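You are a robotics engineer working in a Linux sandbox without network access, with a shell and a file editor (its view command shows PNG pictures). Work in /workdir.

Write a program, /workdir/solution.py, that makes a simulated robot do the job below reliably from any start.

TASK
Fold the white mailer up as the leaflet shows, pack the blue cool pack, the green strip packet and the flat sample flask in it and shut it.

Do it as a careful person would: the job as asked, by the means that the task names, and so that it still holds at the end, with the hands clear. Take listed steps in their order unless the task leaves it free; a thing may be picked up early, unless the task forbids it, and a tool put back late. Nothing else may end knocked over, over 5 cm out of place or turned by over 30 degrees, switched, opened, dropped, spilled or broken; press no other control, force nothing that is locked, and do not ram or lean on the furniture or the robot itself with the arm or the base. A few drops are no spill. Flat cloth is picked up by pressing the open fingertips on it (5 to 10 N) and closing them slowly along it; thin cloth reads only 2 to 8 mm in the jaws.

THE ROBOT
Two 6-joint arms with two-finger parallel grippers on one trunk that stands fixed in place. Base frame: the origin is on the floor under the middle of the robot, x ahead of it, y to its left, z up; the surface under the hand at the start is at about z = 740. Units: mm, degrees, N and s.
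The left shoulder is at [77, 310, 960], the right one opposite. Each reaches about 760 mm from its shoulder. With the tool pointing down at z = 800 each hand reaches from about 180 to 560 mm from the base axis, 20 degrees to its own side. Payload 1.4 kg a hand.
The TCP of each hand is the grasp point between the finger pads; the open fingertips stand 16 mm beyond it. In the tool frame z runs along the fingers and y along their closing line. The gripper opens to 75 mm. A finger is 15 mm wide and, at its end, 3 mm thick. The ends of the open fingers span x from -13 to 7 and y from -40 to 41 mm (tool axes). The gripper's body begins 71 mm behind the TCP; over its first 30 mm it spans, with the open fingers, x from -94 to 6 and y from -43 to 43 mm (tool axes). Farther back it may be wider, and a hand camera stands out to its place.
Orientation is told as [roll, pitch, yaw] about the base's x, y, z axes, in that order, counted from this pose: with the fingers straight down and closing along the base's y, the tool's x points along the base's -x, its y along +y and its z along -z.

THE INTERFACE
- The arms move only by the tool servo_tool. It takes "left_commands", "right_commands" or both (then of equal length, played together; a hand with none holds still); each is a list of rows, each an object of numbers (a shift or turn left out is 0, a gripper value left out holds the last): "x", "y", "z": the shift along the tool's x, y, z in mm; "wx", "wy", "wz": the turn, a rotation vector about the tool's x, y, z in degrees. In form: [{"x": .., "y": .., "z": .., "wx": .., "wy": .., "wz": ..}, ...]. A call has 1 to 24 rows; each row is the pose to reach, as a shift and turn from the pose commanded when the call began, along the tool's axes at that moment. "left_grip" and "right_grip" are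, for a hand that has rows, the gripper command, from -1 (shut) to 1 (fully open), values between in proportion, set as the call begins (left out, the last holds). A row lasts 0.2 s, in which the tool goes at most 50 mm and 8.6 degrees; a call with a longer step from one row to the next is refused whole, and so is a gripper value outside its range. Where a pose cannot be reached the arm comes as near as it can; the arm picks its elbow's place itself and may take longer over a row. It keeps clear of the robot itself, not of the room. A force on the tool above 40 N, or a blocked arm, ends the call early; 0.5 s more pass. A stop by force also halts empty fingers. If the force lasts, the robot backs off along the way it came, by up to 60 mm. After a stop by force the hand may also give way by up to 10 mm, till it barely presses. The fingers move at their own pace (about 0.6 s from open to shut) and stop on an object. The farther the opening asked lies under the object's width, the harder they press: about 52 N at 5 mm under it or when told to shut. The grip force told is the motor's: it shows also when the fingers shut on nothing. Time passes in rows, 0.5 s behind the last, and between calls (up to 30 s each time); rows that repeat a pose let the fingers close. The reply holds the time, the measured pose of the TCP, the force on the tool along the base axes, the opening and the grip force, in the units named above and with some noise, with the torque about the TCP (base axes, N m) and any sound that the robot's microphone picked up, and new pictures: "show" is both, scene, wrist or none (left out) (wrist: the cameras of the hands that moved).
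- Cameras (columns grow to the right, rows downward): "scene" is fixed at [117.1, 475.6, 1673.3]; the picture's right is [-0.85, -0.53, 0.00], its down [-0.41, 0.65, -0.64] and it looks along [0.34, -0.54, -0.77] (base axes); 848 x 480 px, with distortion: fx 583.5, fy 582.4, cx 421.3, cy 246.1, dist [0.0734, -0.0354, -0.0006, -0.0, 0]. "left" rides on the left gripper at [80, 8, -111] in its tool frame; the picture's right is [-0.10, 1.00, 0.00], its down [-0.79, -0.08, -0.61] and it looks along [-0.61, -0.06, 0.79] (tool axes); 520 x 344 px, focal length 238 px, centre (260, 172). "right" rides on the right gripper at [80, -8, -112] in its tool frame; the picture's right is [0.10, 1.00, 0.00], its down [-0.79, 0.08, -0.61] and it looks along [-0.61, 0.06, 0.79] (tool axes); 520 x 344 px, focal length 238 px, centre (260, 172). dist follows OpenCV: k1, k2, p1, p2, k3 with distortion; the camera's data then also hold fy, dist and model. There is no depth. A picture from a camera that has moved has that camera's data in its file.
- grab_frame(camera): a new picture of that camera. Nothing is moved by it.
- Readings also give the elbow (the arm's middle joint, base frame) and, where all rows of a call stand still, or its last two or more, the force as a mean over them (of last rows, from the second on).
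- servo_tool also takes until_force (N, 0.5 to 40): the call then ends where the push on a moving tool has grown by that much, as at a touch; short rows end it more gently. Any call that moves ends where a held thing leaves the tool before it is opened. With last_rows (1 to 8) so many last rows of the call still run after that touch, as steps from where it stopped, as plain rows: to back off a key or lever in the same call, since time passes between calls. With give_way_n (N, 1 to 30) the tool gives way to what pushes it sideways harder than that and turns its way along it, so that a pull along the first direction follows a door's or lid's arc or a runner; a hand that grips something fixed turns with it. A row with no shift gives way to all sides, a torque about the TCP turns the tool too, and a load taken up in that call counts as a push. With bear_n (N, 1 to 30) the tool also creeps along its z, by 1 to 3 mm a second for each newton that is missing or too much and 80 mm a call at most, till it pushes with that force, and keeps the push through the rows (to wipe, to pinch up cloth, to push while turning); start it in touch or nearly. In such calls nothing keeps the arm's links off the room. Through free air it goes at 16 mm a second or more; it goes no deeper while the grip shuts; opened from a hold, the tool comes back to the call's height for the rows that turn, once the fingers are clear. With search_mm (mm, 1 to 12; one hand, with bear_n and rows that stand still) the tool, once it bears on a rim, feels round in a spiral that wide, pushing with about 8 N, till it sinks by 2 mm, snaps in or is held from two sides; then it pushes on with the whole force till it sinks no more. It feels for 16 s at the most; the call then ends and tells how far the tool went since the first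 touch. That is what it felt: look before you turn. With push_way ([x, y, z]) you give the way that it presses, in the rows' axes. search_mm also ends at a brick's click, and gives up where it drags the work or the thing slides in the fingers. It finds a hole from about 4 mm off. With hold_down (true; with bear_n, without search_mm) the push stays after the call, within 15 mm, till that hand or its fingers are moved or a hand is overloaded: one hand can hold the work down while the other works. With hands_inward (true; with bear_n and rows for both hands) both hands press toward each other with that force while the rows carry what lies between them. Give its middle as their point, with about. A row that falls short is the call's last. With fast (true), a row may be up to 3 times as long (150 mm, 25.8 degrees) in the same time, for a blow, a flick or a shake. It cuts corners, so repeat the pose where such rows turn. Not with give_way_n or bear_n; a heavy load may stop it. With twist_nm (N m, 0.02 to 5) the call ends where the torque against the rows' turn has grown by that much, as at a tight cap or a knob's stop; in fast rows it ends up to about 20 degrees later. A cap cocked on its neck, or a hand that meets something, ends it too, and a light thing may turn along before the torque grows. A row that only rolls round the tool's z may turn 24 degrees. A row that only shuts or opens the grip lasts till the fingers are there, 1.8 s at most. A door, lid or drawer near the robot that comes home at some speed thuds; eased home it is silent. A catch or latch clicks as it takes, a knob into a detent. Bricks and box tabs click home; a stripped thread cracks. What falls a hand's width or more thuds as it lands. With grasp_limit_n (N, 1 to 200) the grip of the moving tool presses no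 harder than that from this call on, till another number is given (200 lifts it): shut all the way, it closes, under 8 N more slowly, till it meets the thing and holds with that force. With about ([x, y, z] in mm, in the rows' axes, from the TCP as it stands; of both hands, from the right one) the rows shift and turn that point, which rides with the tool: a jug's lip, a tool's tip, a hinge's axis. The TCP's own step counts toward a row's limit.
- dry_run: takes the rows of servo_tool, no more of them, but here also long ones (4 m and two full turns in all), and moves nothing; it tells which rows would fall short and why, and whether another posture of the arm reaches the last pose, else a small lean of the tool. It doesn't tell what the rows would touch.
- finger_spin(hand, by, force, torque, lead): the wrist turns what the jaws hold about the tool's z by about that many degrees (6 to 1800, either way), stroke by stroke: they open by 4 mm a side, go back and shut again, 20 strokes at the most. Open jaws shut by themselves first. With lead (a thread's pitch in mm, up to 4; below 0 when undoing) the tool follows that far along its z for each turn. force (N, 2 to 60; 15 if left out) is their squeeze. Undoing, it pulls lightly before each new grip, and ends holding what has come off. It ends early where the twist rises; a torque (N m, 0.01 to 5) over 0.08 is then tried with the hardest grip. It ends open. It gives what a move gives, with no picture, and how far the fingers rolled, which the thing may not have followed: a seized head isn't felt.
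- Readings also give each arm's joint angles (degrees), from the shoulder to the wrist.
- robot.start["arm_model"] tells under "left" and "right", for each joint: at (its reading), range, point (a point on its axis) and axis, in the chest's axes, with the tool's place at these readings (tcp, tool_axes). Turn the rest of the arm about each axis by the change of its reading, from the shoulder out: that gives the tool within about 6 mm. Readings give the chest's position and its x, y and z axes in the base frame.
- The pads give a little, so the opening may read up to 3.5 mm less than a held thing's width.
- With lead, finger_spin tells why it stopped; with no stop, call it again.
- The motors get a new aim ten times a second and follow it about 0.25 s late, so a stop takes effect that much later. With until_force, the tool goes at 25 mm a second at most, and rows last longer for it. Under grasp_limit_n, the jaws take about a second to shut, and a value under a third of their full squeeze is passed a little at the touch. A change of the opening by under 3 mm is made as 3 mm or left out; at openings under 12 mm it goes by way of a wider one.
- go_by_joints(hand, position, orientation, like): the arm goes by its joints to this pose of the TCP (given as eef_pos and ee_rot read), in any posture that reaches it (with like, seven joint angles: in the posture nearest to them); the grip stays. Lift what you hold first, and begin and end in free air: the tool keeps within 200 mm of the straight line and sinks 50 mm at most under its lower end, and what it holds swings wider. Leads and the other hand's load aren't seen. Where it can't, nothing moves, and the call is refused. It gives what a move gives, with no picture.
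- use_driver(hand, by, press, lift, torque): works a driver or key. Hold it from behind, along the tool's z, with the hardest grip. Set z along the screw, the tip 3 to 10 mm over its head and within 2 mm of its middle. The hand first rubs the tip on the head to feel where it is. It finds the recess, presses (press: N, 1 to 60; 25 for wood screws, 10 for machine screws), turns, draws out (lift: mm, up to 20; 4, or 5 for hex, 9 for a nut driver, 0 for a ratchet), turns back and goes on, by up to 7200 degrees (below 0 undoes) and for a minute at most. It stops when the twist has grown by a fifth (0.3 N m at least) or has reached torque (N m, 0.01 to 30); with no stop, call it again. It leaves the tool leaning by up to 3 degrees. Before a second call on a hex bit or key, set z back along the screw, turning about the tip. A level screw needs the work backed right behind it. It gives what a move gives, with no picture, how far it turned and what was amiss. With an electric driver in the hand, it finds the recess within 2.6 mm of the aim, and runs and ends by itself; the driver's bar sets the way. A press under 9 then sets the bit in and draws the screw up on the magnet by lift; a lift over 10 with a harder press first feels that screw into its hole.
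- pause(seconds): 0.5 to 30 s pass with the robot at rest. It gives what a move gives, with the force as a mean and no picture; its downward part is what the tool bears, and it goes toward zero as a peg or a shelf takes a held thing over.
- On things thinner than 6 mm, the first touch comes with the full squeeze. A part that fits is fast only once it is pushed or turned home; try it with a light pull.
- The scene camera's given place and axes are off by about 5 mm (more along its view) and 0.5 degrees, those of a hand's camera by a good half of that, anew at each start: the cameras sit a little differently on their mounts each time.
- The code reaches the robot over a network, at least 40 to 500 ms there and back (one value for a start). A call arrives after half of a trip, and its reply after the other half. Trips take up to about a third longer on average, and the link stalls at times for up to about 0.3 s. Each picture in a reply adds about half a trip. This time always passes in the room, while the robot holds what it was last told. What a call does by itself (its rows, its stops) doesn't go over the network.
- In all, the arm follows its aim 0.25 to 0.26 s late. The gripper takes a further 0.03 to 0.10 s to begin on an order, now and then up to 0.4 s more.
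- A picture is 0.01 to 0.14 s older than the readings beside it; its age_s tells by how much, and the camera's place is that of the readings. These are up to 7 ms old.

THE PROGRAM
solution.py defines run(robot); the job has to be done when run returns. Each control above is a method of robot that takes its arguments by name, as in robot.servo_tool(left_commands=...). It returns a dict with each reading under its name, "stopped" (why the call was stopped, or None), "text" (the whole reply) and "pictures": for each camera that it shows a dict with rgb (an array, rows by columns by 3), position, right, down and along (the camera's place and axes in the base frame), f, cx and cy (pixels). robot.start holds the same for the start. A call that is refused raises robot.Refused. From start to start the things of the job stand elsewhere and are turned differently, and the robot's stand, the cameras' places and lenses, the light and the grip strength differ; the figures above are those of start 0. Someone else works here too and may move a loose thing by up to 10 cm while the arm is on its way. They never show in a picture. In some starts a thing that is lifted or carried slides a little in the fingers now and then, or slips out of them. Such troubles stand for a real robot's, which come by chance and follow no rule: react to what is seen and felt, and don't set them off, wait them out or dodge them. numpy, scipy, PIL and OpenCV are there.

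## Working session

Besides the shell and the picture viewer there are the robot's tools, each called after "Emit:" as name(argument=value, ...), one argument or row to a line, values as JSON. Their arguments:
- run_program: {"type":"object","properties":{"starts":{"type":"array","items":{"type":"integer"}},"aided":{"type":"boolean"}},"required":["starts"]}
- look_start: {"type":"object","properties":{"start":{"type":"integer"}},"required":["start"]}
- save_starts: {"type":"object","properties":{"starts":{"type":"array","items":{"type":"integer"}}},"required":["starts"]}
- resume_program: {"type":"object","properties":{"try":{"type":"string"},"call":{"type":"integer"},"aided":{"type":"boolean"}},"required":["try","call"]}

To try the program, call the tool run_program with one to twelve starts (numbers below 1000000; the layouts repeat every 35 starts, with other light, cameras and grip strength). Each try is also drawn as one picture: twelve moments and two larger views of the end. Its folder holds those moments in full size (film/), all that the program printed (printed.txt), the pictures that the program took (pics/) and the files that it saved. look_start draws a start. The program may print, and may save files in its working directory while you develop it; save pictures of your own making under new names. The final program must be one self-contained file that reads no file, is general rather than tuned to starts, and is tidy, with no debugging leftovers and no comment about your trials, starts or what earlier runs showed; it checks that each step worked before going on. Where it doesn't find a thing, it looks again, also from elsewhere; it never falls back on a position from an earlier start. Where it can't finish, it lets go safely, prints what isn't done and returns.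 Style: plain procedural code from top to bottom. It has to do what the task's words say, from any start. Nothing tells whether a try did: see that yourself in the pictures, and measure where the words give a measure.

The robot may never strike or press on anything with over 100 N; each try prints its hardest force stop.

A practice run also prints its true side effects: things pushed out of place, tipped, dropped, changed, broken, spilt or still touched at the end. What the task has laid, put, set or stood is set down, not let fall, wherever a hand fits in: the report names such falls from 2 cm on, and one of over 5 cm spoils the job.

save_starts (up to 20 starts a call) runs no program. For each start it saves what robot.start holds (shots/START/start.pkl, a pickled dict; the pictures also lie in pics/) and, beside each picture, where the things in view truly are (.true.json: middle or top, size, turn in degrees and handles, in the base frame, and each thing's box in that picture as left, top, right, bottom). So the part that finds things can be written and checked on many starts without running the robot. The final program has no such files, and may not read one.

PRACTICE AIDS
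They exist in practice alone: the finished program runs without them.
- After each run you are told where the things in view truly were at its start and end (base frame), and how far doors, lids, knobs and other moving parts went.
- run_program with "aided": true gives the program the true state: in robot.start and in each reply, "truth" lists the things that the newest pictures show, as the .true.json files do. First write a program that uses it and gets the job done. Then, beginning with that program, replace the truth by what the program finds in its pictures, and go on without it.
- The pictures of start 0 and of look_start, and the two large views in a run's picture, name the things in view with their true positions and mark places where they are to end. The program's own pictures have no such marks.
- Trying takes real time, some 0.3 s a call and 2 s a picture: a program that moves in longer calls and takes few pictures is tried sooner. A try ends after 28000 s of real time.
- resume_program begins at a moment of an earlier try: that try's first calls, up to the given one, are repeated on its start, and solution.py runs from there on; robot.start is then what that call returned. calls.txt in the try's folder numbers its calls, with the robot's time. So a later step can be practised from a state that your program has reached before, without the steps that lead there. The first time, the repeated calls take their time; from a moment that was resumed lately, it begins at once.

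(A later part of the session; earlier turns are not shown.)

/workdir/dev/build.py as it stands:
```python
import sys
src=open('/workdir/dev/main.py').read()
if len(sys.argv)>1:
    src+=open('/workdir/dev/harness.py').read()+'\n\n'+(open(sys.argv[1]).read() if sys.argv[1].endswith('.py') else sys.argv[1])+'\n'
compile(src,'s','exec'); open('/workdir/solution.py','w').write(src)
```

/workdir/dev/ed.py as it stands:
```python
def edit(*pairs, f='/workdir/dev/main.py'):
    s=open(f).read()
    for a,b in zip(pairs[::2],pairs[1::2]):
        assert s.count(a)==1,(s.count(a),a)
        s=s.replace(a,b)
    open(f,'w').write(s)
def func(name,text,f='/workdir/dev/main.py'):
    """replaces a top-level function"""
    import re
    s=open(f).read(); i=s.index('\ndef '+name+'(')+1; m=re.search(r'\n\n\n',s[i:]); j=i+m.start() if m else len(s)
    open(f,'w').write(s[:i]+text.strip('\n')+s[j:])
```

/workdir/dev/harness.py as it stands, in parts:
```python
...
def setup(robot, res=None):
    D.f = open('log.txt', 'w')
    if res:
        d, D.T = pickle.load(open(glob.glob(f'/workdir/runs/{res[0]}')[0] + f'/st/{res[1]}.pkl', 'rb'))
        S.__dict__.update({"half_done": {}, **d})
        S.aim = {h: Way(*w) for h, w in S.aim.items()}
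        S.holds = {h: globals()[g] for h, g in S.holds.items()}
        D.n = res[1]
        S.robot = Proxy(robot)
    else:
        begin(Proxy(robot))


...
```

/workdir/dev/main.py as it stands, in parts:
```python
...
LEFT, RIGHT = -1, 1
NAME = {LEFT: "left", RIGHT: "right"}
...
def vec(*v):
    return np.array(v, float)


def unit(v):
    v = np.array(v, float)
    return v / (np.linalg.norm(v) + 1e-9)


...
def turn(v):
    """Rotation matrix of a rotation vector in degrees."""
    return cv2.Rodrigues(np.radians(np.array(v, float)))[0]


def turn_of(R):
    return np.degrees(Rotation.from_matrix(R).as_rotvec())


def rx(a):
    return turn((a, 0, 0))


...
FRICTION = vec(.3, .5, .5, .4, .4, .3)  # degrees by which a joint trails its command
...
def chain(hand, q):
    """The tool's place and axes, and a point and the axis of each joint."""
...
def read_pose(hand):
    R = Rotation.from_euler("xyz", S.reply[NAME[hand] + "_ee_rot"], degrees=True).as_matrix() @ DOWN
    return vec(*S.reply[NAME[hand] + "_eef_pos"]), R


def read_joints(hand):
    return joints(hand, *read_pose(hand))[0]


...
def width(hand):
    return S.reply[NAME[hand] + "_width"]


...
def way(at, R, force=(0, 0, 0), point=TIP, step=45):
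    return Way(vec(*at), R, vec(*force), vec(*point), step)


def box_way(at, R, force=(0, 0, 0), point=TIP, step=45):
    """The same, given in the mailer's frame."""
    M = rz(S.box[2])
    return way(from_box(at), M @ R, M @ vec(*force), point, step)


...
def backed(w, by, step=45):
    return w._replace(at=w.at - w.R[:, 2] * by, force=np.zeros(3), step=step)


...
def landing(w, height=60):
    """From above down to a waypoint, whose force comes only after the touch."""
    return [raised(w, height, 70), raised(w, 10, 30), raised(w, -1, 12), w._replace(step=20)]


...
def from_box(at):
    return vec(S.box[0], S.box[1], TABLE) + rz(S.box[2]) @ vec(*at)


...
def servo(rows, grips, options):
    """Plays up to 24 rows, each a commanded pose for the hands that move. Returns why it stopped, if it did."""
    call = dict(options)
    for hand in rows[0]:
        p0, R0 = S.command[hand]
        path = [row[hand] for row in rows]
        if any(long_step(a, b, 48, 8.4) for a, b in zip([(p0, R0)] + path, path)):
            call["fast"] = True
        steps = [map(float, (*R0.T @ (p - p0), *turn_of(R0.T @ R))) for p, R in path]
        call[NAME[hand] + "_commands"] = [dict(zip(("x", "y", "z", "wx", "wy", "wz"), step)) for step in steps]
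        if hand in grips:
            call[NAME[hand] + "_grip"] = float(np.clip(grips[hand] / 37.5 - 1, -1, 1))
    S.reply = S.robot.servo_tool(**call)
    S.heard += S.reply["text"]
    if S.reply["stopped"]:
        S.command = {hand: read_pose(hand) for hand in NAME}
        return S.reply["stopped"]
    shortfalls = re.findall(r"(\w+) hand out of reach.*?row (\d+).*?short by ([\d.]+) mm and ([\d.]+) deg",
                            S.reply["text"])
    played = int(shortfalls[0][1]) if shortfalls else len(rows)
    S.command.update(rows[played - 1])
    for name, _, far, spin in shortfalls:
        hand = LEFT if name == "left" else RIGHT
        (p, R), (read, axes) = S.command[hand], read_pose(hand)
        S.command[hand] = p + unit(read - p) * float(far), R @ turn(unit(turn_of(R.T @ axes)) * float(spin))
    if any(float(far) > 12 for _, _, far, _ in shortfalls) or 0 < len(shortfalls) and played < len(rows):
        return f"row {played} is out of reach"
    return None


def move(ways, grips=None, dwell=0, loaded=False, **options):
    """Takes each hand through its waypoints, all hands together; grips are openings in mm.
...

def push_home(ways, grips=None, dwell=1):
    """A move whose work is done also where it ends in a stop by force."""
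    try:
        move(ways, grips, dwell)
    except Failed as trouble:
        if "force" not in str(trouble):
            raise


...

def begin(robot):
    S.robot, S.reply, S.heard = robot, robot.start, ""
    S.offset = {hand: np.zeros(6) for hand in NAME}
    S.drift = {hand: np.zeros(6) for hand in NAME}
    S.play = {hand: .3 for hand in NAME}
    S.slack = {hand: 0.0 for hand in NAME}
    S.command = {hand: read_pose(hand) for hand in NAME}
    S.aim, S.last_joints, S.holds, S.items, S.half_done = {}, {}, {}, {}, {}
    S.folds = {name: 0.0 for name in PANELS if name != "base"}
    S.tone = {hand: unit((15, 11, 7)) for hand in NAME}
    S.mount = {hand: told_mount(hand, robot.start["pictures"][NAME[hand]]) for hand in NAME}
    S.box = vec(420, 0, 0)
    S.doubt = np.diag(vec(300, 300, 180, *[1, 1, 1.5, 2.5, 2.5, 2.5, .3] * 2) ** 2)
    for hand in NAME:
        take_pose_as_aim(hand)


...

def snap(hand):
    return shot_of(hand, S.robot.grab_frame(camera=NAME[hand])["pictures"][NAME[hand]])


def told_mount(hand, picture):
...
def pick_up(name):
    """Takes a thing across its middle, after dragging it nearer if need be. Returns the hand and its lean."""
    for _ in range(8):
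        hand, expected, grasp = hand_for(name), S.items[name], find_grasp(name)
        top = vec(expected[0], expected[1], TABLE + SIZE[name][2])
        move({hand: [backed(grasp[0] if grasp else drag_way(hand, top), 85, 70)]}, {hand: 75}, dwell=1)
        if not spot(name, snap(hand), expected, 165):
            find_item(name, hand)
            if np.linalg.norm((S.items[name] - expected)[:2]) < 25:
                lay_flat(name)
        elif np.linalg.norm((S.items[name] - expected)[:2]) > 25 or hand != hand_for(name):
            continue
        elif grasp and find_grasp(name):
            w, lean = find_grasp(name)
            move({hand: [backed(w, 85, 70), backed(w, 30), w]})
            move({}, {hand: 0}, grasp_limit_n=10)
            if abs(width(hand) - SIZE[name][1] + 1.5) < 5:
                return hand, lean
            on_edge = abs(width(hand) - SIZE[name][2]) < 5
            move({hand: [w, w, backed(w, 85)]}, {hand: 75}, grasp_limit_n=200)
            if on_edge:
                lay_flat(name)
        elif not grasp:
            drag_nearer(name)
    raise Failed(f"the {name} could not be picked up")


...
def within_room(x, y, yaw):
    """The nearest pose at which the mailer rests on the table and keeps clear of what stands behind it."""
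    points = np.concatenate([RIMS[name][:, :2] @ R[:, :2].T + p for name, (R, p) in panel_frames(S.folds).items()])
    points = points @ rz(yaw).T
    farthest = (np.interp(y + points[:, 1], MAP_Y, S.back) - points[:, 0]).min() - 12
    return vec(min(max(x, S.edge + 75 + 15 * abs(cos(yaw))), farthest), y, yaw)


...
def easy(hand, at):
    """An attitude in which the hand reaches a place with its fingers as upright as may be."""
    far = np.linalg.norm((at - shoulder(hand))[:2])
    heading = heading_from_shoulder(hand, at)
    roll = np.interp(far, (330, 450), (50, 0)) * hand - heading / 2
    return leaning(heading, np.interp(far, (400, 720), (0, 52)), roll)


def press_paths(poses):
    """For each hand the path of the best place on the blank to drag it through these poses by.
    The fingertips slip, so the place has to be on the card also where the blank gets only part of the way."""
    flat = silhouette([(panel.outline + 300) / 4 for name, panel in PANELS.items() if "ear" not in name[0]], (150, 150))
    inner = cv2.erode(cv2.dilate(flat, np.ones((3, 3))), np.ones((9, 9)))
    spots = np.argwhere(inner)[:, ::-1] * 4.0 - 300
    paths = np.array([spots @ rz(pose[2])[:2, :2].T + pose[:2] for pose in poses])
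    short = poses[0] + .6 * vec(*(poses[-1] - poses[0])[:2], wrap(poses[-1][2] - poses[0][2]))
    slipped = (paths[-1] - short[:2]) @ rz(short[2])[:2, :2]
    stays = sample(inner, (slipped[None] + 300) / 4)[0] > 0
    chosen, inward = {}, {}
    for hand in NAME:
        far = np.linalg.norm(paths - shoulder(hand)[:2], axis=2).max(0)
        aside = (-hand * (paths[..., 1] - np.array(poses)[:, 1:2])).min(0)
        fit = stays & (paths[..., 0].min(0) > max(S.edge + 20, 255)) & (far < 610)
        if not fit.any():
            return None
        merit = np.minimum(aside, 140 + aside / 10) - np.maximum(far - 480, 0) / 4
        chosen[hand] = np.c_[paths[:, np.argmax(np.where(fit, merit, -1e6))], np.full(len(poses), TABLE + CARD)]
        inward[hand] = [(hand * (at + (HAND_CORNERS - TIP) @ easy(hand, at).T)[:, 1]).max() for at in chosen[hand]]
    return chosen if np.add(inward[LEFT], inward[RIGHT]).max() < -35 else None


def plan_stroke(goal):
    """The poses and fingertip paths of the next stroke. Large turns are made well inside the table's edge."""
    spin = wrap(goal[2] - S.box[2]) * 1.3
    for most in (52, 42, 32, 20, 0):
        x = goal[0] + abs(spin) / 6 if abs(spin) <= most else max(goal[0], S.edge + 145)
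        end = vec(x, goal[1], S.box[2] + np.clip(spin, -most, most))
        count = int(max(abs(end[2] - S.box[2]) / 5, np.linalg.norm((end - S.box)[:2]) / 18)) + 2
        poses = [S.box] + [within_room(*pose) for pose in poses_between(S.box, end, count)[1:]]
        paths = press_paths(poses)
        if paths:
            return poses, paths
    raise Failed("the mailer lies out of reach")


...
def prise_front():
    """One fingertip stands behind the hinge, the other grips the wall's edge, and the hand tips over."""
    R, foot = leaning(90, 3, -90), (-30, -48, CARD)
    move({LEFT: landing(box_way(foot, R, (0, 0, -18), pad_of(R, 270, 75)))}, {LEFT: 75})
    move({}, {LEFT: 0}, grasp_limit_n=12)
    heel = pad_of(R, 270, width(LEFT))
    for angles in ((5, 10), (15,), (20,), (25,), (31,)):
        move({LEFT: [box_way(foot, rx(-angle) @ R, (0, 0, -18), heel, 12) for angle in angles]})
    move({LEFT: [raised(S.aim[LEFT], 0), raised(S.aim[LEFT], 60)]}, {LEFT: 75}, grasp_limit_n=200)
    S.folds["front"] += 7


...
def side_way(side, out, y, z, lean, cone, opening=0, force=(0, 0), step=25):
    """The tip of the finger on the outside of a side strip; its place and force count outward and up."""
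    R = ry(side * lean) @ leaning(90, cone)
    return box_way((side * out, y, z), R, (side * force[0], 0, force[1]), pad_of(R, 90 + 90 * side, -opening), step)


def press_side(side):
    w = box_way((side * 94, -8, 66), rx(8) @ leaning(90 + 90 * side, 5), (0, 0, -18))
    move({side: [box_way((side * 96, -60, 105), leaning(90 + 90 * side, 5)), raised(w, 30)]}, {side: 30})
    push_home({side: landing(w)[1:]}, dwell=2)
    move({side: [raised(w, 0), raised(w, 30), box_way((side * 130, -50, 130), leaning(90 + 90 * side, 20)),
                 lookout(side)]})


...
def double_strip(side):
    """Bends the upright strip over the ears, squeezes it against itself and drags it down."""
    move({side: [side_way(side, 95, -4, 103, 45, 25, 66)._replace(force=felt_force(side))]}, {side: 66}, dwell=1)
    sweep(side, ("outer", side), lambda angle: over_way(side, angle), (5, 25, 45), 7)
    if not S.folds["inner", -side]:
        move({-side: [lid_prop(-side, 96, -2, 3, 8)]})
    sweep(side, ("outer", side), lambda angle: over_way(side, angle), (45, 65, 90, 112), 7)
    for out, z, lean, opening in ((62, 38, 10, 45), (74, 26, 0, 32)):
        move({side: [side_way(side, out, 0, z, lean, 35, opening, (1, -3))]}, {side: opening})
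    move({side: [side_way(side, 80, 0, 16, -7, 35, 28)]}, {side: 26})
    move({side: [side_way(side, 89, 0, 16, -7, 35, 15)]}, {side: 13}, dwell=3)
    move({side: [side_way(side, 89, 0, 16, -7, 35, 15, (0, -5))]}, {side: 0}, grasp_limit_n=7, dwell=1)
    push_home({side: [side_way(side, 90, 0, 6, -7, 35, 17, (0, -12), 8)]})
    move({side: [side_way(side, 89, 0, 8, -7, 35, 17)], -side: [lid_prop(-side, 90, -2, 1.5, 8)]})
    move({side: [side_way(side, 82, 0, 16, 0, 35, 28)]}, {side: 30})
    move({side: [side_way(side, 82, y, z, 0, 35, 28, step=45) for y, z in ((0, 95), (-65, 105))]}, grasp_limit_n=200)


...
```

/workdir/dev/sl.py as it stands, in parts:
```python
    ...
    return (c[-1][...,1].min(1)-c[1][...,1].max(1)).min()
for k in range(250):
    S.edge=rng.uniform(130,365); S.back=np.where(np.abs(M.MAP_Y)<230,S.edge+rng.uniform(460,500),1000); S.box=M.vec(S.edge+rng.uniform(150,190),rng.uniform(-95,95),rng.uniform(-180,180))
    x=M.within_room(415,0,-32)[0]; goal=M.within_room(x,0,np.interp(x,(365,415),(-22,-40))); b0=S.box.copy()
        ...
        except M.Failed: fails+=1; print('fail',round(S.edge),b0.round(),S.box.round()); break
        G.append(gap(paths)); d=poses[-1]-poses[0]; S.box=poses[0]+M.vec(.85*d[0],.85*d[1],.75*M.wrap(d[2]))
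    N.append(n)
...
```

```bash
cd /workdir/dev && python sl.py && python - <<'EOF'
from ed import *
edit('''def press_paths(poses):
    """For each hand the path of the best place on the blank to drag it through these poses by.
    The fingertips slip, so the place has to be on the card also where the blank gets only part of the way."""''',
'''def press_paths(poses, gap):
    """For each hand the path of the best place on the blank to drag it through these poses by, with a gap between
    the hands. The fingertips slip, so the place has to be on the card also where the blank gets only part way."""''',
'''.max() < -35 else None''','''.max() < -gap else None''',
'''        paths = press_paths(poses)
''','''        paths = press_paths(poses, 35 + most)
''',
'''        S.command[hand] = p + unit(read - p) * float(far), R @ turn(unit(turn_of(R.T @ axes)) * float(spin))
''','''        S.command[hand] = p + unit(read - p) * float(far), R @ turn(unit(turn_of(R.T @ axes)) * float(spin))
        S.astray.add(hand)
''',
'''        S.command = {hand: read_pose(hand) for hand in NAME}
        return S.reply["stopped"]
''','''        S.command, S.astray = {hand: read_pose(hand) for hand in NAME}, set()
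        return S.reply["stopped"]
''',
'''def begin(robot):
    S.robot, S.reply, S.heard = robot, robot.start, ""
''','''def find_command(hand):
    """After a row that fell short, the commanded pose is only roughly known: an arm at rest in free air shows it."""
    move({hand: []}, dwell=3)
    S.command[hand] = chain(hand, read_joints(hand) + FRICTION * S.drift[hand])[:2]
    S.astray.discard(hand)


def begin(robot):
    S.robot, S.reply, S.heard, S.astray = robot, robot.start, "", set()
''',
'''def snap(hand):
''','''def snap(hand):
    if hand in S.astray:
        find_command(hand)
''',
'''            move({hand: [backed(w, 85, 70), backed(w, 30), w]})
''','''            move({hand: [backed(w, 85, 70), backed(w, 30), w._replace(step=10)]})
''')
EOF
python sl.py; python - <<'EOF'
import numpy as np, main as M
S=M.S; S.folds={n:0 for n in M.PANELS if n!='base'}
def gap(paths):
    c={h:np.array([(M.HAND_CORNERS-M.TIP)@M.easy(h,np.r_[p[:2],742]).T+np.r_[p[:2],742] for p in paths[h]]) for h in paths}
    return (c[-1][...,1].min(1)-c[1][...,1].max(1)).round()
S.edge=150; S.back=np.where(np.abs(M.MAP_Y)<230,660,1000); S.box=M.vec(311,-5,144)
x=M.within_room(415,0,-32)[0]; goal=M.within_room(x,0,np.interp(x,(365,415),(-22,-40)))
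poses,paths=M.plan_stroke(goal); print(poses[-1],gap(paths),paths[-1][[0,-1]],paths[1][[0,-1]])
print(gap({-1:[M.from_box((84,-104,0))],1:[M.from_box((-24,120,0))]}))
EOF
grep "STEP 0" ../runs/071_start96/log.txt
```

```text
[ 0 31 76 54 56 33] 0 [ 38.  47.  60.  92. 114. 147.]
-17.280862370229528 10.867034425578723
[ 0 29 78 46 60 34  3] 0 [ 72.  88.  92. 102. 119. 147.]
-17.280862370229528 10.867034425578723
[414.86320158   0.         144.        ] [122. 121. 122. 121. 122. 124. 126. 130.] [[290.06539266 109.09532074 742.6       ]
 [393.92859424 114.09532074 742.6       ]] [[ 264.63644505 -218.52850108  742.6       ]
 [ 368.49964663 -213.52850108  742.6       ]]
[39.]
[31 31s] STEP 0 find the mailer ok real 32s box 311 -5 144  edge 145 back [910 910 890 700 685 670 650 645 685]
```

```bash
cd /workdir/dev && sed -e 's/range(250)/range(1500)/' -e 's/rng.uniform(150,190)/rng.uniform(110,230)/' -e 's/M.vec(.85\*d\[0\],.85\*d\[1\],.75\*M.wrap(d\[2\]))/M.vec(.85*d[0],.85*d[1],rng.uniform(.55,.85)*M.wrap(d[2]))+M.vec(*rng.normal(0,1,2),0)*abs(M.wrap(d[2]))*.3/' sl.py > /tmp/sl2.py && PYTHONPATH=. python /tmp/sl2.py; sed -i 's/{"half_done": {}, \*\*d}/{"half_done": {}, "astray": set(), **d}/' harness.py; grep -h "L aim\[ *-30 " ../runs/071_start{102,85,100}/log.txt | cut -c1-110 | head -50
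```

```text
[72 88s] L aim[-30 -85   1] tip[-30 -92   0] f[  0   1 -18] w74 ft21 | box 412 -14 -41 
[73 94s] L aim[-30 -85   1] tip[-30 -91   0] f[  0   1 -18] w64 ft22 g12 | box 410 -16 -41 
[74 95s] L aim[-30 -80   6] tip[-30 -91   5] f[  0   2 -17] w63 ft20 g10 | box 410 -16 -41 F=11
[75 96s] L aim[-30 -79   9] tip[-30 -90   8] f[  0   2 -17] w63 ft19 g9 | box 410 -16 -41 F=16
[76 97s] L aim[-30 -78  12] tip[-30 -88  11] f[  0   2 -17] w63 ft20 g7 | box 410 -16 -41 F=22
[77 98s] L aim[-30 -78  15] tip[-30 -84  10] f[  0   1 -16] w47 ft17 | box 411 -15 -41 F=4
[78 99s] L aim[-30 -76  18] tip[-31 -77   8] f[  0   1 -15] w29 ft16 | box 409 -17 -42 F=4
[79 101s] L aim[-30 -76  78] tip[-31 -78  76] f[0 1 1] w74 ft1 | box 411 -13 -42 F=5
[80 103s] L aim[-30 -85   1] tip[-31 -92   0] f[  0   1 -18] w74 ft21 | box 411 -12 -42 F=5
[81 109s] L aim[-30 -85   1] tip[-31 -91   0] f[  0   1 -18] w65 ft21 g14 | box 409 -14 -42 F=5
[82 110s] L aim[-30 -80   7] tip[-32 -89   5] f[  0   1 -18] w65 ft20 g12 | box 409 -14 -42 F=16
[83 111s] L aim[-30 -80   9] tip[-31 -88   8] f[  0   1 -17] w64 ft20 g11 | box 409 -14 -42 F=22
[84 112s] L aim[-30 -79  12] tip[-31 -87  10] f[  0   1 -17] w64 ft17 g9 | box 409 -14 -42 F=27
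[85 113s] L aim[-30 -78  15] tip[-32 -83  10] f[  0   1 -16] w52 ft18 | box 410 -13 -42 F=10
[86 114s] L aim[-30 -77  18] tip[-32 -77   8] f[  0   1 -15] w33 ft16 | box 409 -14 -42 F=10
[87 116s] L aim[-30 -77  78] tip[-31 -78  77] f[0 0 0] w75 ft2 | box 410 -11 -42 F=9
[92 123s] L aim[-30 -85   1] tip[-30 -91   0] f[  0   1 -18] w74 ft22 | box 410 -11 -42 F=9
[93 129s] L aim[-30 -85   1] tip[-30 -90   0] f[  0   1 -18] w64 ft22 g9 | box 408 -12 -42 F=9
[94 131s] L aim[-30 -80   6] tip[-30 -90   6] f[  0   2 -17] w61 ft21 g8 | box 408 -12 -42 F=21
[95 132s] L aim[-30 -79   9] tip[-30 -89   8] f[  0   2 -17] w61 ft20 g7 | box 408 -12 -42 F=26
[96 132s] L aim[-30 -79  12] tip[-30 -89  10] f[  0   2 -17] w59 ft17 g13 | box 408 -12 -42 F=30
[97 133s] L aim[-30 -78  15] tip[-30 -88  12] f[  0   2 -17] w59 ft16 g14 | box 408 -12 -42 F=35
[98 134s] L aim[-30 -76  18] tip[-31 -86  15] f[  0   2 -17] w59 ft19 g11 | box 408 -12 -42 F=42
[99 136s] L aim[-30 -76  78] tip[-29 -80  78] f[0 1 0] w75 ft1 | box 408 -12 -42 F=16
[104 123s] L aim[-30 -85   1] tip[-31 -87   0] f[  0   0 -18] w74 ft22 | box 398 3 -40 
[105 128s] L aim[-30 -85   1] tip[-31 -87   0] f[  0   0 -18] w69 ft23 g14 | box 396 1 -40 
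[106 129s] L aim[-30 -82   7] tip[-32 -85   7] f[  0   0 -18] w69 ft21 g12 | box 396 1 -40 F=11
[107 130s] L aim[-30 -82  10] tip[-32 -85   9] f[  0   0 -18] w68 ft20 g11 | box 396 1 -40 F=16
[108 131s] L aim[-30 -81  13] tip[-32 -83  12] f[  0   0 -18] w68 ft19 g9 | box 396 1 -40 F=22
[109 132s] L aim[-30 -80  16] tip[-32 -80  13] f[  0   0 -17] w55 ft17 | box 397 2 -40 F=8
[110 133s] L aim[-30 -78  19] tip[-32 -75  11] f[  0   0 -16] w37 ft16 | box 397 1 -40 F=8
[111 135s] L aim[-30 -78  79] tip[-31 -80  79] f[0 0 0] w75 ft0 | box 396 2 -40 F=8
[112 137s] L aim[-30 -85   1] tip[-32 -88   0] f[  0   0 -18] w75 ft22 | box 396 2 -40 F=8
[113 143s] L aim[-30 -85   1] tip[-32 -87   0] f[  0   0 -18] w68 ft22 g16 | box 395 1 -40 F=8
[114 144s] L aim[-30 -82   7] tip[-32 -87   7] f[  0   1 -18] w67 ft22 g12 | box 395 1 -40 F=19
[115 144s] L aim[-30 -81  10] tip[-32 -86   9] f[  0   1 -18] w67 ft19 g10 | box 395 1 -40 F=24
[116 145s] L aim[-30 -81  13] tip[-32 -84  12] f[  0   1 -18] w67 ft21 g7 | box 395 1 -40 F=30
[117 146s] L aim[-30 -80  15] tip[-32 -84  14] f[  0   1 -17] w59 ft20 g16 | box 397 3 -40 F=31
[118 147s] L aim[-30 -78  19] tip[-32 -83  17] f[  0   1 -17] w59 ft19 g12 | box 397 3 -40 F=37
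[119 148s] L aim[-30 -78  79] tip[-32 -79  81] f[ 0  0 -1] w75 ft1 | box 398 6 -41 F=10
[124 155s] L aim[-30 -85   1] tip[-31 -90   0] f[  0   1 -18] w75 ft21 | box 398 6 -41 F=10
[125 161s] L aim[-30 -85   1] tip[-31 -89   0] f[  0   0 -18] w64 ft21 g8 | box 396 4 -40 F=10
[126 162s] L aim[-30 -80   6] tip[-31 -89   7] f[  0   1 -18] w61 ft20 g9 | box 396 4 -40 F=22
[127 163s] L aim[-30 -79   9] tip[-31 -87   9] f[  0   1 -18] w61 ft22 g7 | box 396 4 -40 F=28
[128 164s] L aim[-30 -78  12] tip[-31 -87  12] f[  0   1 -17] w59 ft19 g14 | box 396 4 -40 F=33
[129 165s] L aim[-30 -77  15] tip[-31 -86  14] f[  0   1 -17] w58 ft20 g12 | box 396 4 -40 F=38
[130 166s] L aim[-30 -76  18] tip[-32 -84  17] f[  0   2 -17] w58 ft21 g10 | box 396 4 -40 F=44
[131 168s] L aim[-30 -76  78] tip[-29 -76  77] f[0 0 0] w75 ft3 | box 396 5 -40 F=17
[89 112s] L aim[-30 -85   1] tip[-30 -92  -1] f[  0   1 -17] w75 ft21 | box 419 -4 -39 
[90 117s] L aim[-30 -85   1] tip[-30 -92  -1] f[  0   1 -18] w65 ft22 g10 | box 417 -6 -39 Traceback (most recent call last):
  File "/tmp/sl2.py", line 2, in <module>
    import numpy as np, main as M
  File "/workdir/dev/main.py", line 6, in <module>
    import cv2
ModuleNotFoundError: No module named 'cv2'
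```

```bash
cd /workdir/dev && cp /tmp/sl2.py sl2.py && python sl2.py | tail -12; for s in 85 100 102; do echo $s; awk '{d=$2-p; p=$2; printf "%s:%.1f%s ", $1,d,substr($4,1,1)}' ../runs/070_start$s/calls.txt | tr ' ' '\n' | awk -F: '$1>60 && $1<150' | tr '\n' ' '; echo; done
```

```text
[  0 117 374 299 299 258 135  17   1] 0 [ 37.  81.  90. 101. 119. 152.]
-17.280862370229528 10.867034425578723
85
61:2.0s 62:0.1g 63:0.1g 64:2.3s 65:3.0s 66:1.2s 67:1.7s 68:0.1g 69:0.1g 70:2.7s 71:3.1s 72:1.2s 73:1.8s 74:0.0g 75:0.1g 76:2.4s 77:3.0s 78:1.1s 79:1.8s 80:0.1g 81:0.1g 82:2.7s 83:1.7s 84:1.2s 85:1.7s 86:0.1g 87:0.1g 88:0.2g 89:0.1g 90:2.0s 91:2.5s 92:5.6s 93:1.9s 94:1.0s 95:0.8s 96:1.1s 97:0.7s 98:1.4s 99:2.4s 100:5.5s 101:1.4s 102:0.8s 103:0.7s 104:0.9s 105:0.8s 106:1.3s 107:2.0s 108:0.1g 109:0.1g 110:2.0s 111:2.6s 112:5.5s 113:1.0s 114:0.8s 115:1.3s 116:1.3s 117:0.8s 118:1.4s 119:2.4s 120:5.5s 121:1.0s 122:1.5s 123:1.2s 124:1.2s 125:1.8s 126:1.1s 127:1.2s 128:2.2s 129:0.0g 130:0.1g 131:2.0s 132:2.6s 133:5.6s 134:1.1s 135:0.8s 136:0.7s 137:0.8s 138:0.8s 139:1.4s 140:1.9s 141:0.1g 142:0.1g 143:3.2s 144:1.6s 145:0.9s 146:0.8s 147:0.8s 148:1.6s 149:1.3s 
100
61:2.1s 62:1.0s 63:1.6s 64:2.1s 65:0.1g 66:0.1g 67:3.1s 68:3.0s 69:1.2s 70:1.8s 71:0.2g 72:0.1g 73:2.8s 74:3.1s 75:1.3s 76:1.8s 77:0.1g 78:0.2g 79:2.8s 80:1.4s 81:1.2s 82:1.8s 83:0.1g 84:0.3g 85:0.3g 86:0.2g 87:2.0s 88:2.8s 89:5.6s 90:1.1s 91:0.8s 92:0.8s 93:1.4s 94:1.3s 95:1.2s 96:1.8s 97:1.2s 98:1.3s 99:2.2s 100:0.1g 101:0.2g 102:2.2s 103:2.6s 104:5.6s 105:1.0s 106:1.4s 107:1.4s 108:0.8s 109:0.8s 110:1.4s 111:2.4s 112:5.7s 113:1.5s 114:0.8s 115:1.3s 116:1.4s 117:0.8s 118:1.5s 119:2.0s 120:0.1g 121:0.2g 122:3.2s 123:1.6s 124:1.1s 125:1.3s 126:0.8s 127:1.6s 128:1.4s 129:2.7s 130:1.9s 131:0.8s 132:1.5s 133:0.1g 134:2.4s 135:1.2s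 136:1.8s 137:14.6p 138:1.4s 139:1.0s 140:2.3s 141:0.1g 142:2.2s 143:0.1g 144:0.2g 145:3.1s 146:1.2s 147:1.4s 148:1.2s 149:1.4s 
102
61:0.3g 62:2.9s 63:2.0s 64:1.3s 65:1.9s 66:0.2g 67:0.3g 68:0.4g 69:0.3g 70:2.1s 71:2.7s 72:5.7s 73:1.1s 74:0.8s 75:1.1s 76:1.6s 77:1.3s 78:1.3s 79:1.9s 80:1.3s 81:1.3s 82:2.2s 83:0.2g 84:0.3g 85:2.1s 86:2.7s 87:5.7s 88:1.1s 89:1.4s 90:0.9s 91:1.4s 92:0.9s 93:1.5s 94:2.5s 95:5.7s 96:1.4s 97:0.9s 98:1.4s 99:0.9s 100:0.9s 101:1.5s 102:2.1s 103:0.1g 104:0.3g 105:3.4s 106:1.7s 107:1.1s 108:1.3s 109:0.9s 110:1.7s 111:1.5s 112:2.7s 113:1.9s 114:0.9s 115:1.5s 116:0.2g 117:2.4s 118:1.3s 119:2.0s 120:14.7p 121:1.5s 122:1.6s 123:2.3s 124:0.1g 125:2.3s 126:0.2g 127:0.3g 128:3.1s 129:1.1s 130:1.7s 131:1.3s 132:1.4s 133:1.5s 134:2.3s 135:2.1s 136:1.7s 137:1.3s 138:0.9s 139:3.4s 140:1.8s 141:1.1s 142:1.1s 143:0.1g 144:1.3s 145:0.2g 146:1.3s 147:1.1s 148:1.1s 149:14.7p 
```

```bash
cd /workdir/dev && python - <<'EOF'
from ed import *
edit('''        move({LEFT: [box_way(foot, rx(-angle) @ R, (0, 0, -18), heel, 12) for angle in angles]})
''','''        push({LEFT: [box_way(foot, rx(-angle) @ R, (0, 0, -18), heel, 12) for angle in angles]})
        if width(LEFT) < 54:
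            break
''',
'''    """One fingertip stands behind the hinge, the other grips the wall's edge, and the hand tips over."""''',
'''    """One fingertip stands behind the hinge, the other grips the wall's edge, and the hand tips till that slips."""''',
'''def push_home(ways, grips=None, dwell=1):
    """A move whose work is done also where it ends in a stop by force."""
    try:
        move(ways, grips, dwell)
''','''def push(ways, dwell=0):
    """A move whose work is done also where it ends in a stop by force."""
    try:
        move(ways, dwell=dwell)
''',
'''    push_home({side: landing(w)[1:]}, dwell=2)''','''    push({side: landing(w)[1:]}, dwell=2)''',
'''    push_home({side: [side_way(side, 90, 0, 6, -7, 35, 17, (0, -12), 8)]})''','''    push({side: [side_way(side, 90, 0, 6, -7, 35, 17, (0, -12), 8)]}, dwell=1)''')
EOF
awk 'length>120' main.py; python build.py "LAST=99" && python dry.py 27 230 720 | tail -3; python dry.py 26 145 650 | tail -3; python build.py && cmp main.py ../solution.py && echo plain; cp main.py main_073.py
python -c "
for s in (72,75,93,94,99,103,107,127,131,137,80,87): print(s,s%35,end='; ')"
```

```text
27 sim time 588 calls 392 
raise_front:1284 (12) {'right': (1, 9, array([ 14,  25, 162, -56,  61,  67]))} 
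26 sim time 626 calls 416 
plain
72 2; 75 5; 93 23; 94 24; 99 29; 103 33; 107 2; 127 22; 131 26; 137 32; 80 10; 87 17; 
```

Emit:
run_program(
  starts=[72,74,75,80,87,93,94,99,103,127,131,137],
)

```text
start 72: the program ran to its end; ended at 623 s after 414 calls; force stops 0; side effects: none; picture: runs/073_start72/film.png
truly, at the start (base frame, mm): white mailer middle [455.0, 37.0, 741.0], turned 80.0 degrees; blue cool pack middle [306.0, 298.0, 748.0], turned -115.0 degrees; white mailer inside top [451.0, 37.0, 743.0], turned 80.0 degrees; green strip packet middle [602.0, 346.0, 748.0], turned -111.0 degrees; flat sample flask middle [416.0, -283.0, 750.0], turned -128.0 degrees; white mailer left back ear middle [351.0, -65.0, 741.0], turned to 0.0 degrees (shut 90.0, open 0.0); white mailer left lid wing middle [269.0, -41.0, 741.0], turned to 0.0 degrees (shut 90.0, open 0.0); white mailer left wall top middle [425.0, -126.0, 741.0], turned to 0.0 degrees (shut 90.0, open 0.0); white mailer left inner wall middle [419.0, -159.0, 741.0], turned to 0.0 degrees (shut 90.0, open 0.0); white mailer left outer wall middle [432.0, -91.0, 741.0], turned to -0.0 degrees (shut 90.0, open 0.0); white mailer back wall middle [371.0, 52.0, 741.0], turned to -0.0 degrees (shut 90.0, open 0.0); white mailer lid middle [289.0, 67.0, 741.0], turned to -0.0 degrees (shut 90.0, open 0.0); white mailer right lid wing middle [309.0, 176.0, 741.0], turned to 0.0 degrees (shut 90.0, open 0.0); white mailer left front ear middle [516.0, -96.0, 741.0], turned to -0.0 degrees (shut 90.0, open 0.0); white mailer right back ear middle [394.0, 169.0, 741.0], turned to 0.0 degrees (shut 90.0, open 0.0); white mailer tuck flap middle [210.0, 82.0, 741.0], turned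 to -0.0 degrees (shut 90.0, open 0.0)
truly, at the end (base frame, mm): white mailer left wall top middle [395.0, 105.0, 805.0], turned to 84.4 degrees (shut 90.0, open 0.0); white mailer right wall top middle [405.0, -85.0, 805.0], turned to 82.3 degrees (shut 90.0, open 0.0); white mailer left lid wing middle [396.0, 95.0, 779.0], turned to 94.8 degrees (shut 90.0, open 0.0); white mailer left outer wall middle [394.0, 108.0, 773.0], turned to 89.6 degrees (shut 90.0, open 0.0); white mailer left inner wall middle [395.0, 101.0, 774.0], turned to 94.9 degrees (shut 90.0, open 0.0); white mailer right lid wing middle [406.0, -75.0, 779.0], turned to 95.0 degrees (shut 90.0, open 0.0); white mailer right outer wall middle [405.0, -89.0, 773.0], turned to 89.6 degrees (shut 90.0, open 0.0); white mailer right inner wall middle [405.0, -82.0, 774.0], turned to 97.0 degrees (shut 90.0, open 0.0); white mailer lid middle [400.0, 10.0, 802.0], turned to 91.4 degrees (shut 90.0, open 0.0); white mailer front wall middle [346.0, 7.0, 773.0], turned to 89.2 degrees (shut 90.0, open 0.0); white mailer tuck flap middle [349.0, 7.0, 772.0], turned to 88.2 degrees (shut 90.0, open 0.0); white mailer back wall middle [453.0, 13.0, 773.0], turned to 91.2 degrees (shut 90.0, open 0.0); leaflet middle [781.0, 48.0, 873.0], turned -84.0 degrees
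truly, parts that move: white mailer left back ear turns from 90 (shut) to 0 (open) degrees: 0 at the start, -9.3 to 170.6 on the way, 89.7 at the end; white mailer left lid wing turns from 90 (shut) to 0 (open) degrees: 0 at the start, -0.8 to 172 on the way, 94.8 at the end; white mailer left wall top turns from 90 (shut) to 0 (open) degrees: 0 at the start, -0.1 to 97.2 on the way, 84.4 at the end; white mailer left inner wall turns from 90 (shut) to 0 (open) degrees: 0 at the start, 0 to 110.6 on the way, 94.9 at the end; white mailer left outer wall turns from 90 (shut) to 0 (open) degrees: -0 at the start, -0 to 91.1 on the way, 89.6 at the end; white mailer back wall turns from 90 (shut) to 0 (open) degrees: -0 at the start, -0.2 to 140.6 on the way, 91.2 at the end; white mailer lid turns from 90 (shut) to 0 (open) degrees: -0 at the start, -8.5 to 91.4 on the way, 91.4 at the end; white mailer right lid wing turns from 90 (shut) to 0 (open) degrees: 0 at the start, 0 to 172 on the way, 95 at the end
The mailer is folded, packed and shut.

start 74: the program ran to its end; ended at 681 s after 428 calls; force stops 1, the hardest at 40 N; side effects: none; picture: runs/073_start74/film.png
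truly, at the start (base frame, mm): white mailer middle [394.0, 80.0, 741.0], turned -132.0 degrees; blue cool pack middle [296.0, 416.0, 748.0], turned -9.0 degrees; white mailer inside top [397.0, 78.0, 743.0], turned -132.0 degrees; green strip packet middle [520.0, 350.0, 748.0], turned -56.0 degrees; flat sample flask middle [484.0, -298.0, 750.0], turned 97.0 degrees; white mailer right wall top middle [283.0, -42.0, 741.0], turned to 0.0 degrees (shut 90.0, open 0.0); white mailer right inner wall middle [260.0, -67.0, 741.0], turned to 0.0 degrees (shut 90.0, open 0.0); white mailer right outer wall middle [307.0, -16.0, 741.0], turned to -0.0 degrees (shut 90.0, open 0.0); white mailer right front ear middle [252.0, 49.0, 741.0], turned to -0.0 degrees (shut 90.0, open 0.0); white mailer right back ear middle [377.0, -64.0, 741.0], turned to 0.0 degrees (shut 90.0, open 0.0); white mailer right lid wing middle [446.0, -115.0, 741.0], turned to 0.0 degrees (shut 90.0, open 0.0); white mailer front wall middle [331.0, 138.0, 741.0], turned to 0.0 degrees (shut 90.0, open 0.0); white mailer back wall middle [458.0, 23.0, 741.0], turned to -0.0 degrees (shut 90.0, open 0.0); white mailer left front ear middle [412.0, 225.0, 741.0], turned to -0.0 degrees (shut 90.0, open 0.0); white mailer lid middle [520.0, -33.0, 741.0], turned to -0.0 degrees (shut 90.0, open 0.0); white mailer left outer wall middle [481.0, 177.0, 741.0], turned to -0.0 degrees (shut 90.0, open 0.0)
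truly, at the end (base frame, mm): white mailer right wall top middle [397.0, -87.0, 805.0], turned to 85.0 degrees (shut 90.0, open 0.0); white mailer left wall top middle [394.0, 104.0, 805.0], turned to 84.5 degrees (shut 90.0, open 0.0); white mailer right lid wing middle [398.0, -77.0, 779.0], turned to 94.1 degrees (shut 90.0, open 0.0); white mailer left lid wing middle [395.0, 94.0, 779.0], turned to 95.1 degrees (shut 90.0, open 0.0); white mailer right outer wall middle [397.0, -90.0, 773.0], turned to 89.6 degrees (shut 90.0, open 0.0); white mailer right inner wall middle [397.0, -83.0, 774.0], turned to 94.3 degrees (shut 90.0, open 0.0); white mailer left outer wall middle [394.0, 107.0, 773.0], turned to 89.6 degrees (shut 90.0, open 0.0); white mailer left inner wall middle [394.0, 100.0, 774.0], turned to 94.8 degrees (shut 90.0, open 0.0); white mailer lid middle [396.0, 9.0, 802.0], turned to 91.3 degrees (shut 90.0, open 0.0); white mailer front wall middle [341.0, 8.0, 773.0], turned to 89.2 degrees (shut 90.0, open 0.0); white mailer tuck flap middle [344.0, 8.0, 772.0], turned to 88.2 degrees (shut 90.0, open 0.0); white mailer back wall middle [449.0, 10.0, 773.0], turned to 91.2 degrees (shut 90.0, open 0.0); leaflet middle [780.0, -80.0, 873.0], turned -89.0 degrees
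truly, parts that move: white mailer right wall top turns from 90 (shut) to 0 (open) degrees: 0 at the start, -0.1 to 98.9 on the way, 85 at the end; white mailer right inner wall turns from 90 (shut) to 0 (open) degrees: 0 at the start, 0 to 110.1 on the way, 94.3 at the end; white mailer right outer wall turns from 90 (shut) to 0 (open) degrees: -0 at the start, -0.1 to 90.4 on the way, 89.6 at the end; white mailer right front ear turns from 90 (shut) to 0 (open) degrees: -0 at the start, -19.3 to 172 on the way, 89.5 at the end; white mailer right back ear turns from 90 (shut) to 0 (open) degrees: 0 at the start, -1 to 172 on the way, 89.5 at the end; white mailer right lid wing turns from 90 (shut) to 0 (open) degrees: 0 at the start, 0 to 172 on the way, 94.1 at the end; white mailer front wall turns from 90 (shut) to 0 (open) degrees: 0 at the start, 0 to 144.9 on the way, 89.2 at the end; white mailer back wall turns from 90 (shut) to 0 (open) degrees: -0 at the start, -0.2 to 141.2 on the way, 91.2 at the end
The mailer is folded, packed and shut.

start 75: the program ran to its end; ended at 598 s after 396 calls; force stops 0; side effects: none; picture: runs/073_start75/film.png
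truly, at the start (base frame, mm): white mailer middle [320.0, -156.0, 741.0], turned -80.0 degrees; blue cool pack middle [537.0, 252.0, 748.0], turned 121.0 degrees; white mailer inside top [324.0, -155.0, 743.0], turned -80.0 degrees; green strip packet middle [326.0, 151.0, 748.0], turned -141.0 degrees; flat sample flask middle [329.0, -542.0, 750.0], turned -136.0 degrees; white mailer left inner wall middle [286.0, 40.0, 741.0], turned to 0.0 degrees (shut 90.0, open 0.0); white mailer left wall top middle [292.0, 7.0, 741.0], turned to 0.0 degrees (shut 90.0, open 0.0); white mailer left outer wall middle [298.0, -28.0, 741.0], turned to -0.0 degrees (shut 90.0, open 0.0); white mailer left front ear middle [217.0, -53.0, 741.0], turned to -0.0 degrees (shut 90.0, open 0.0); white mailer left back ear middle [383.0, -25.0, 741.0], turned to 0.0 degrees (shut 90.0, open 0.0); white mailer right outer wall middle [342.0, -284.0, 741.0], turned to -0.0 degrees (shut 90.0, open 0.0); white mailer right front ear middle [257.0, -287.0, 741.0], turned to -0.0 degrees (shut 90.0, open 0.0); white mailer right wall top middle [348.0, -318.0, 741.0], turned to 0.0 degrees (shut 90.0, open 0.0); white mailer right back ear middle [423.0, -259.0, 741.0], turned to 0.0 degrees (shut 90.0, open 0.0); white mailer front wall middle [236.0, -170.0, 741.0], turned to 0.0 degrees (shut 90.0, open 0.0); white mailer back wall middle [405.0, -141.0, 741.0], turned to -0.0 degrees (shut 90.0, open 0.0)
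truly, at the end (base frame, mm): white mailer left wall top middle [395.0, 116.0, 805.0], turned to 84.9 degrees (shut 90.0, open 0.0); white mailer right wall top middle [407.0, -74.0, 805.0], turned to 84.9 degrees (shut 90.0, open 0.0); white mailer left lid wing middle [397.0, 107.0, 779.0], turned to 94.2 degrees (shut 90.0, open 0.0); white mailer left outer wall middle [395.0, 120.0, 773.0], turned to 89.6 degrees (shut 90.0, open 0.0); white mailer left inner wall middle [396.0, 113.0, 774.0], turned to 94.4 degrees (shut 90.0, open 0.0); white mailer right lid wing middle [407.0, -64.0, 779.0], turned to 94.1 degrees (shut 90.0, open 0.0); white mailer right outer wall middle [407.0, -77.0, 773.0], turned to 89.6 degrees (shut 90.0, open 0.0); white mailer right inner wall middle [407.0, -70.0, 774.0], turned to 94.4 degrees (shut 90.0, open 0.0); white mailer lid middle [401.0, 21.0, 802.0], turned to 91.4 degrees (shut 90.0, open 0.0); white mailer front wall middle [347.0, 18.0, 773.0], turned to 89.2 degrees (shut 90.0, open 0.0); white mailer tuck flap middle [350.0, 18.0, 772.0], turned to 88.2 degrees (shut 90.0, open 0.0); white mailer back wall middle [454.0, 25.0, 773.0], turned to 91.2 degrees (shut 90.0, open 0.0); leaflet middle [724.0, -106.0, 873.0], turned -96.0 degrees
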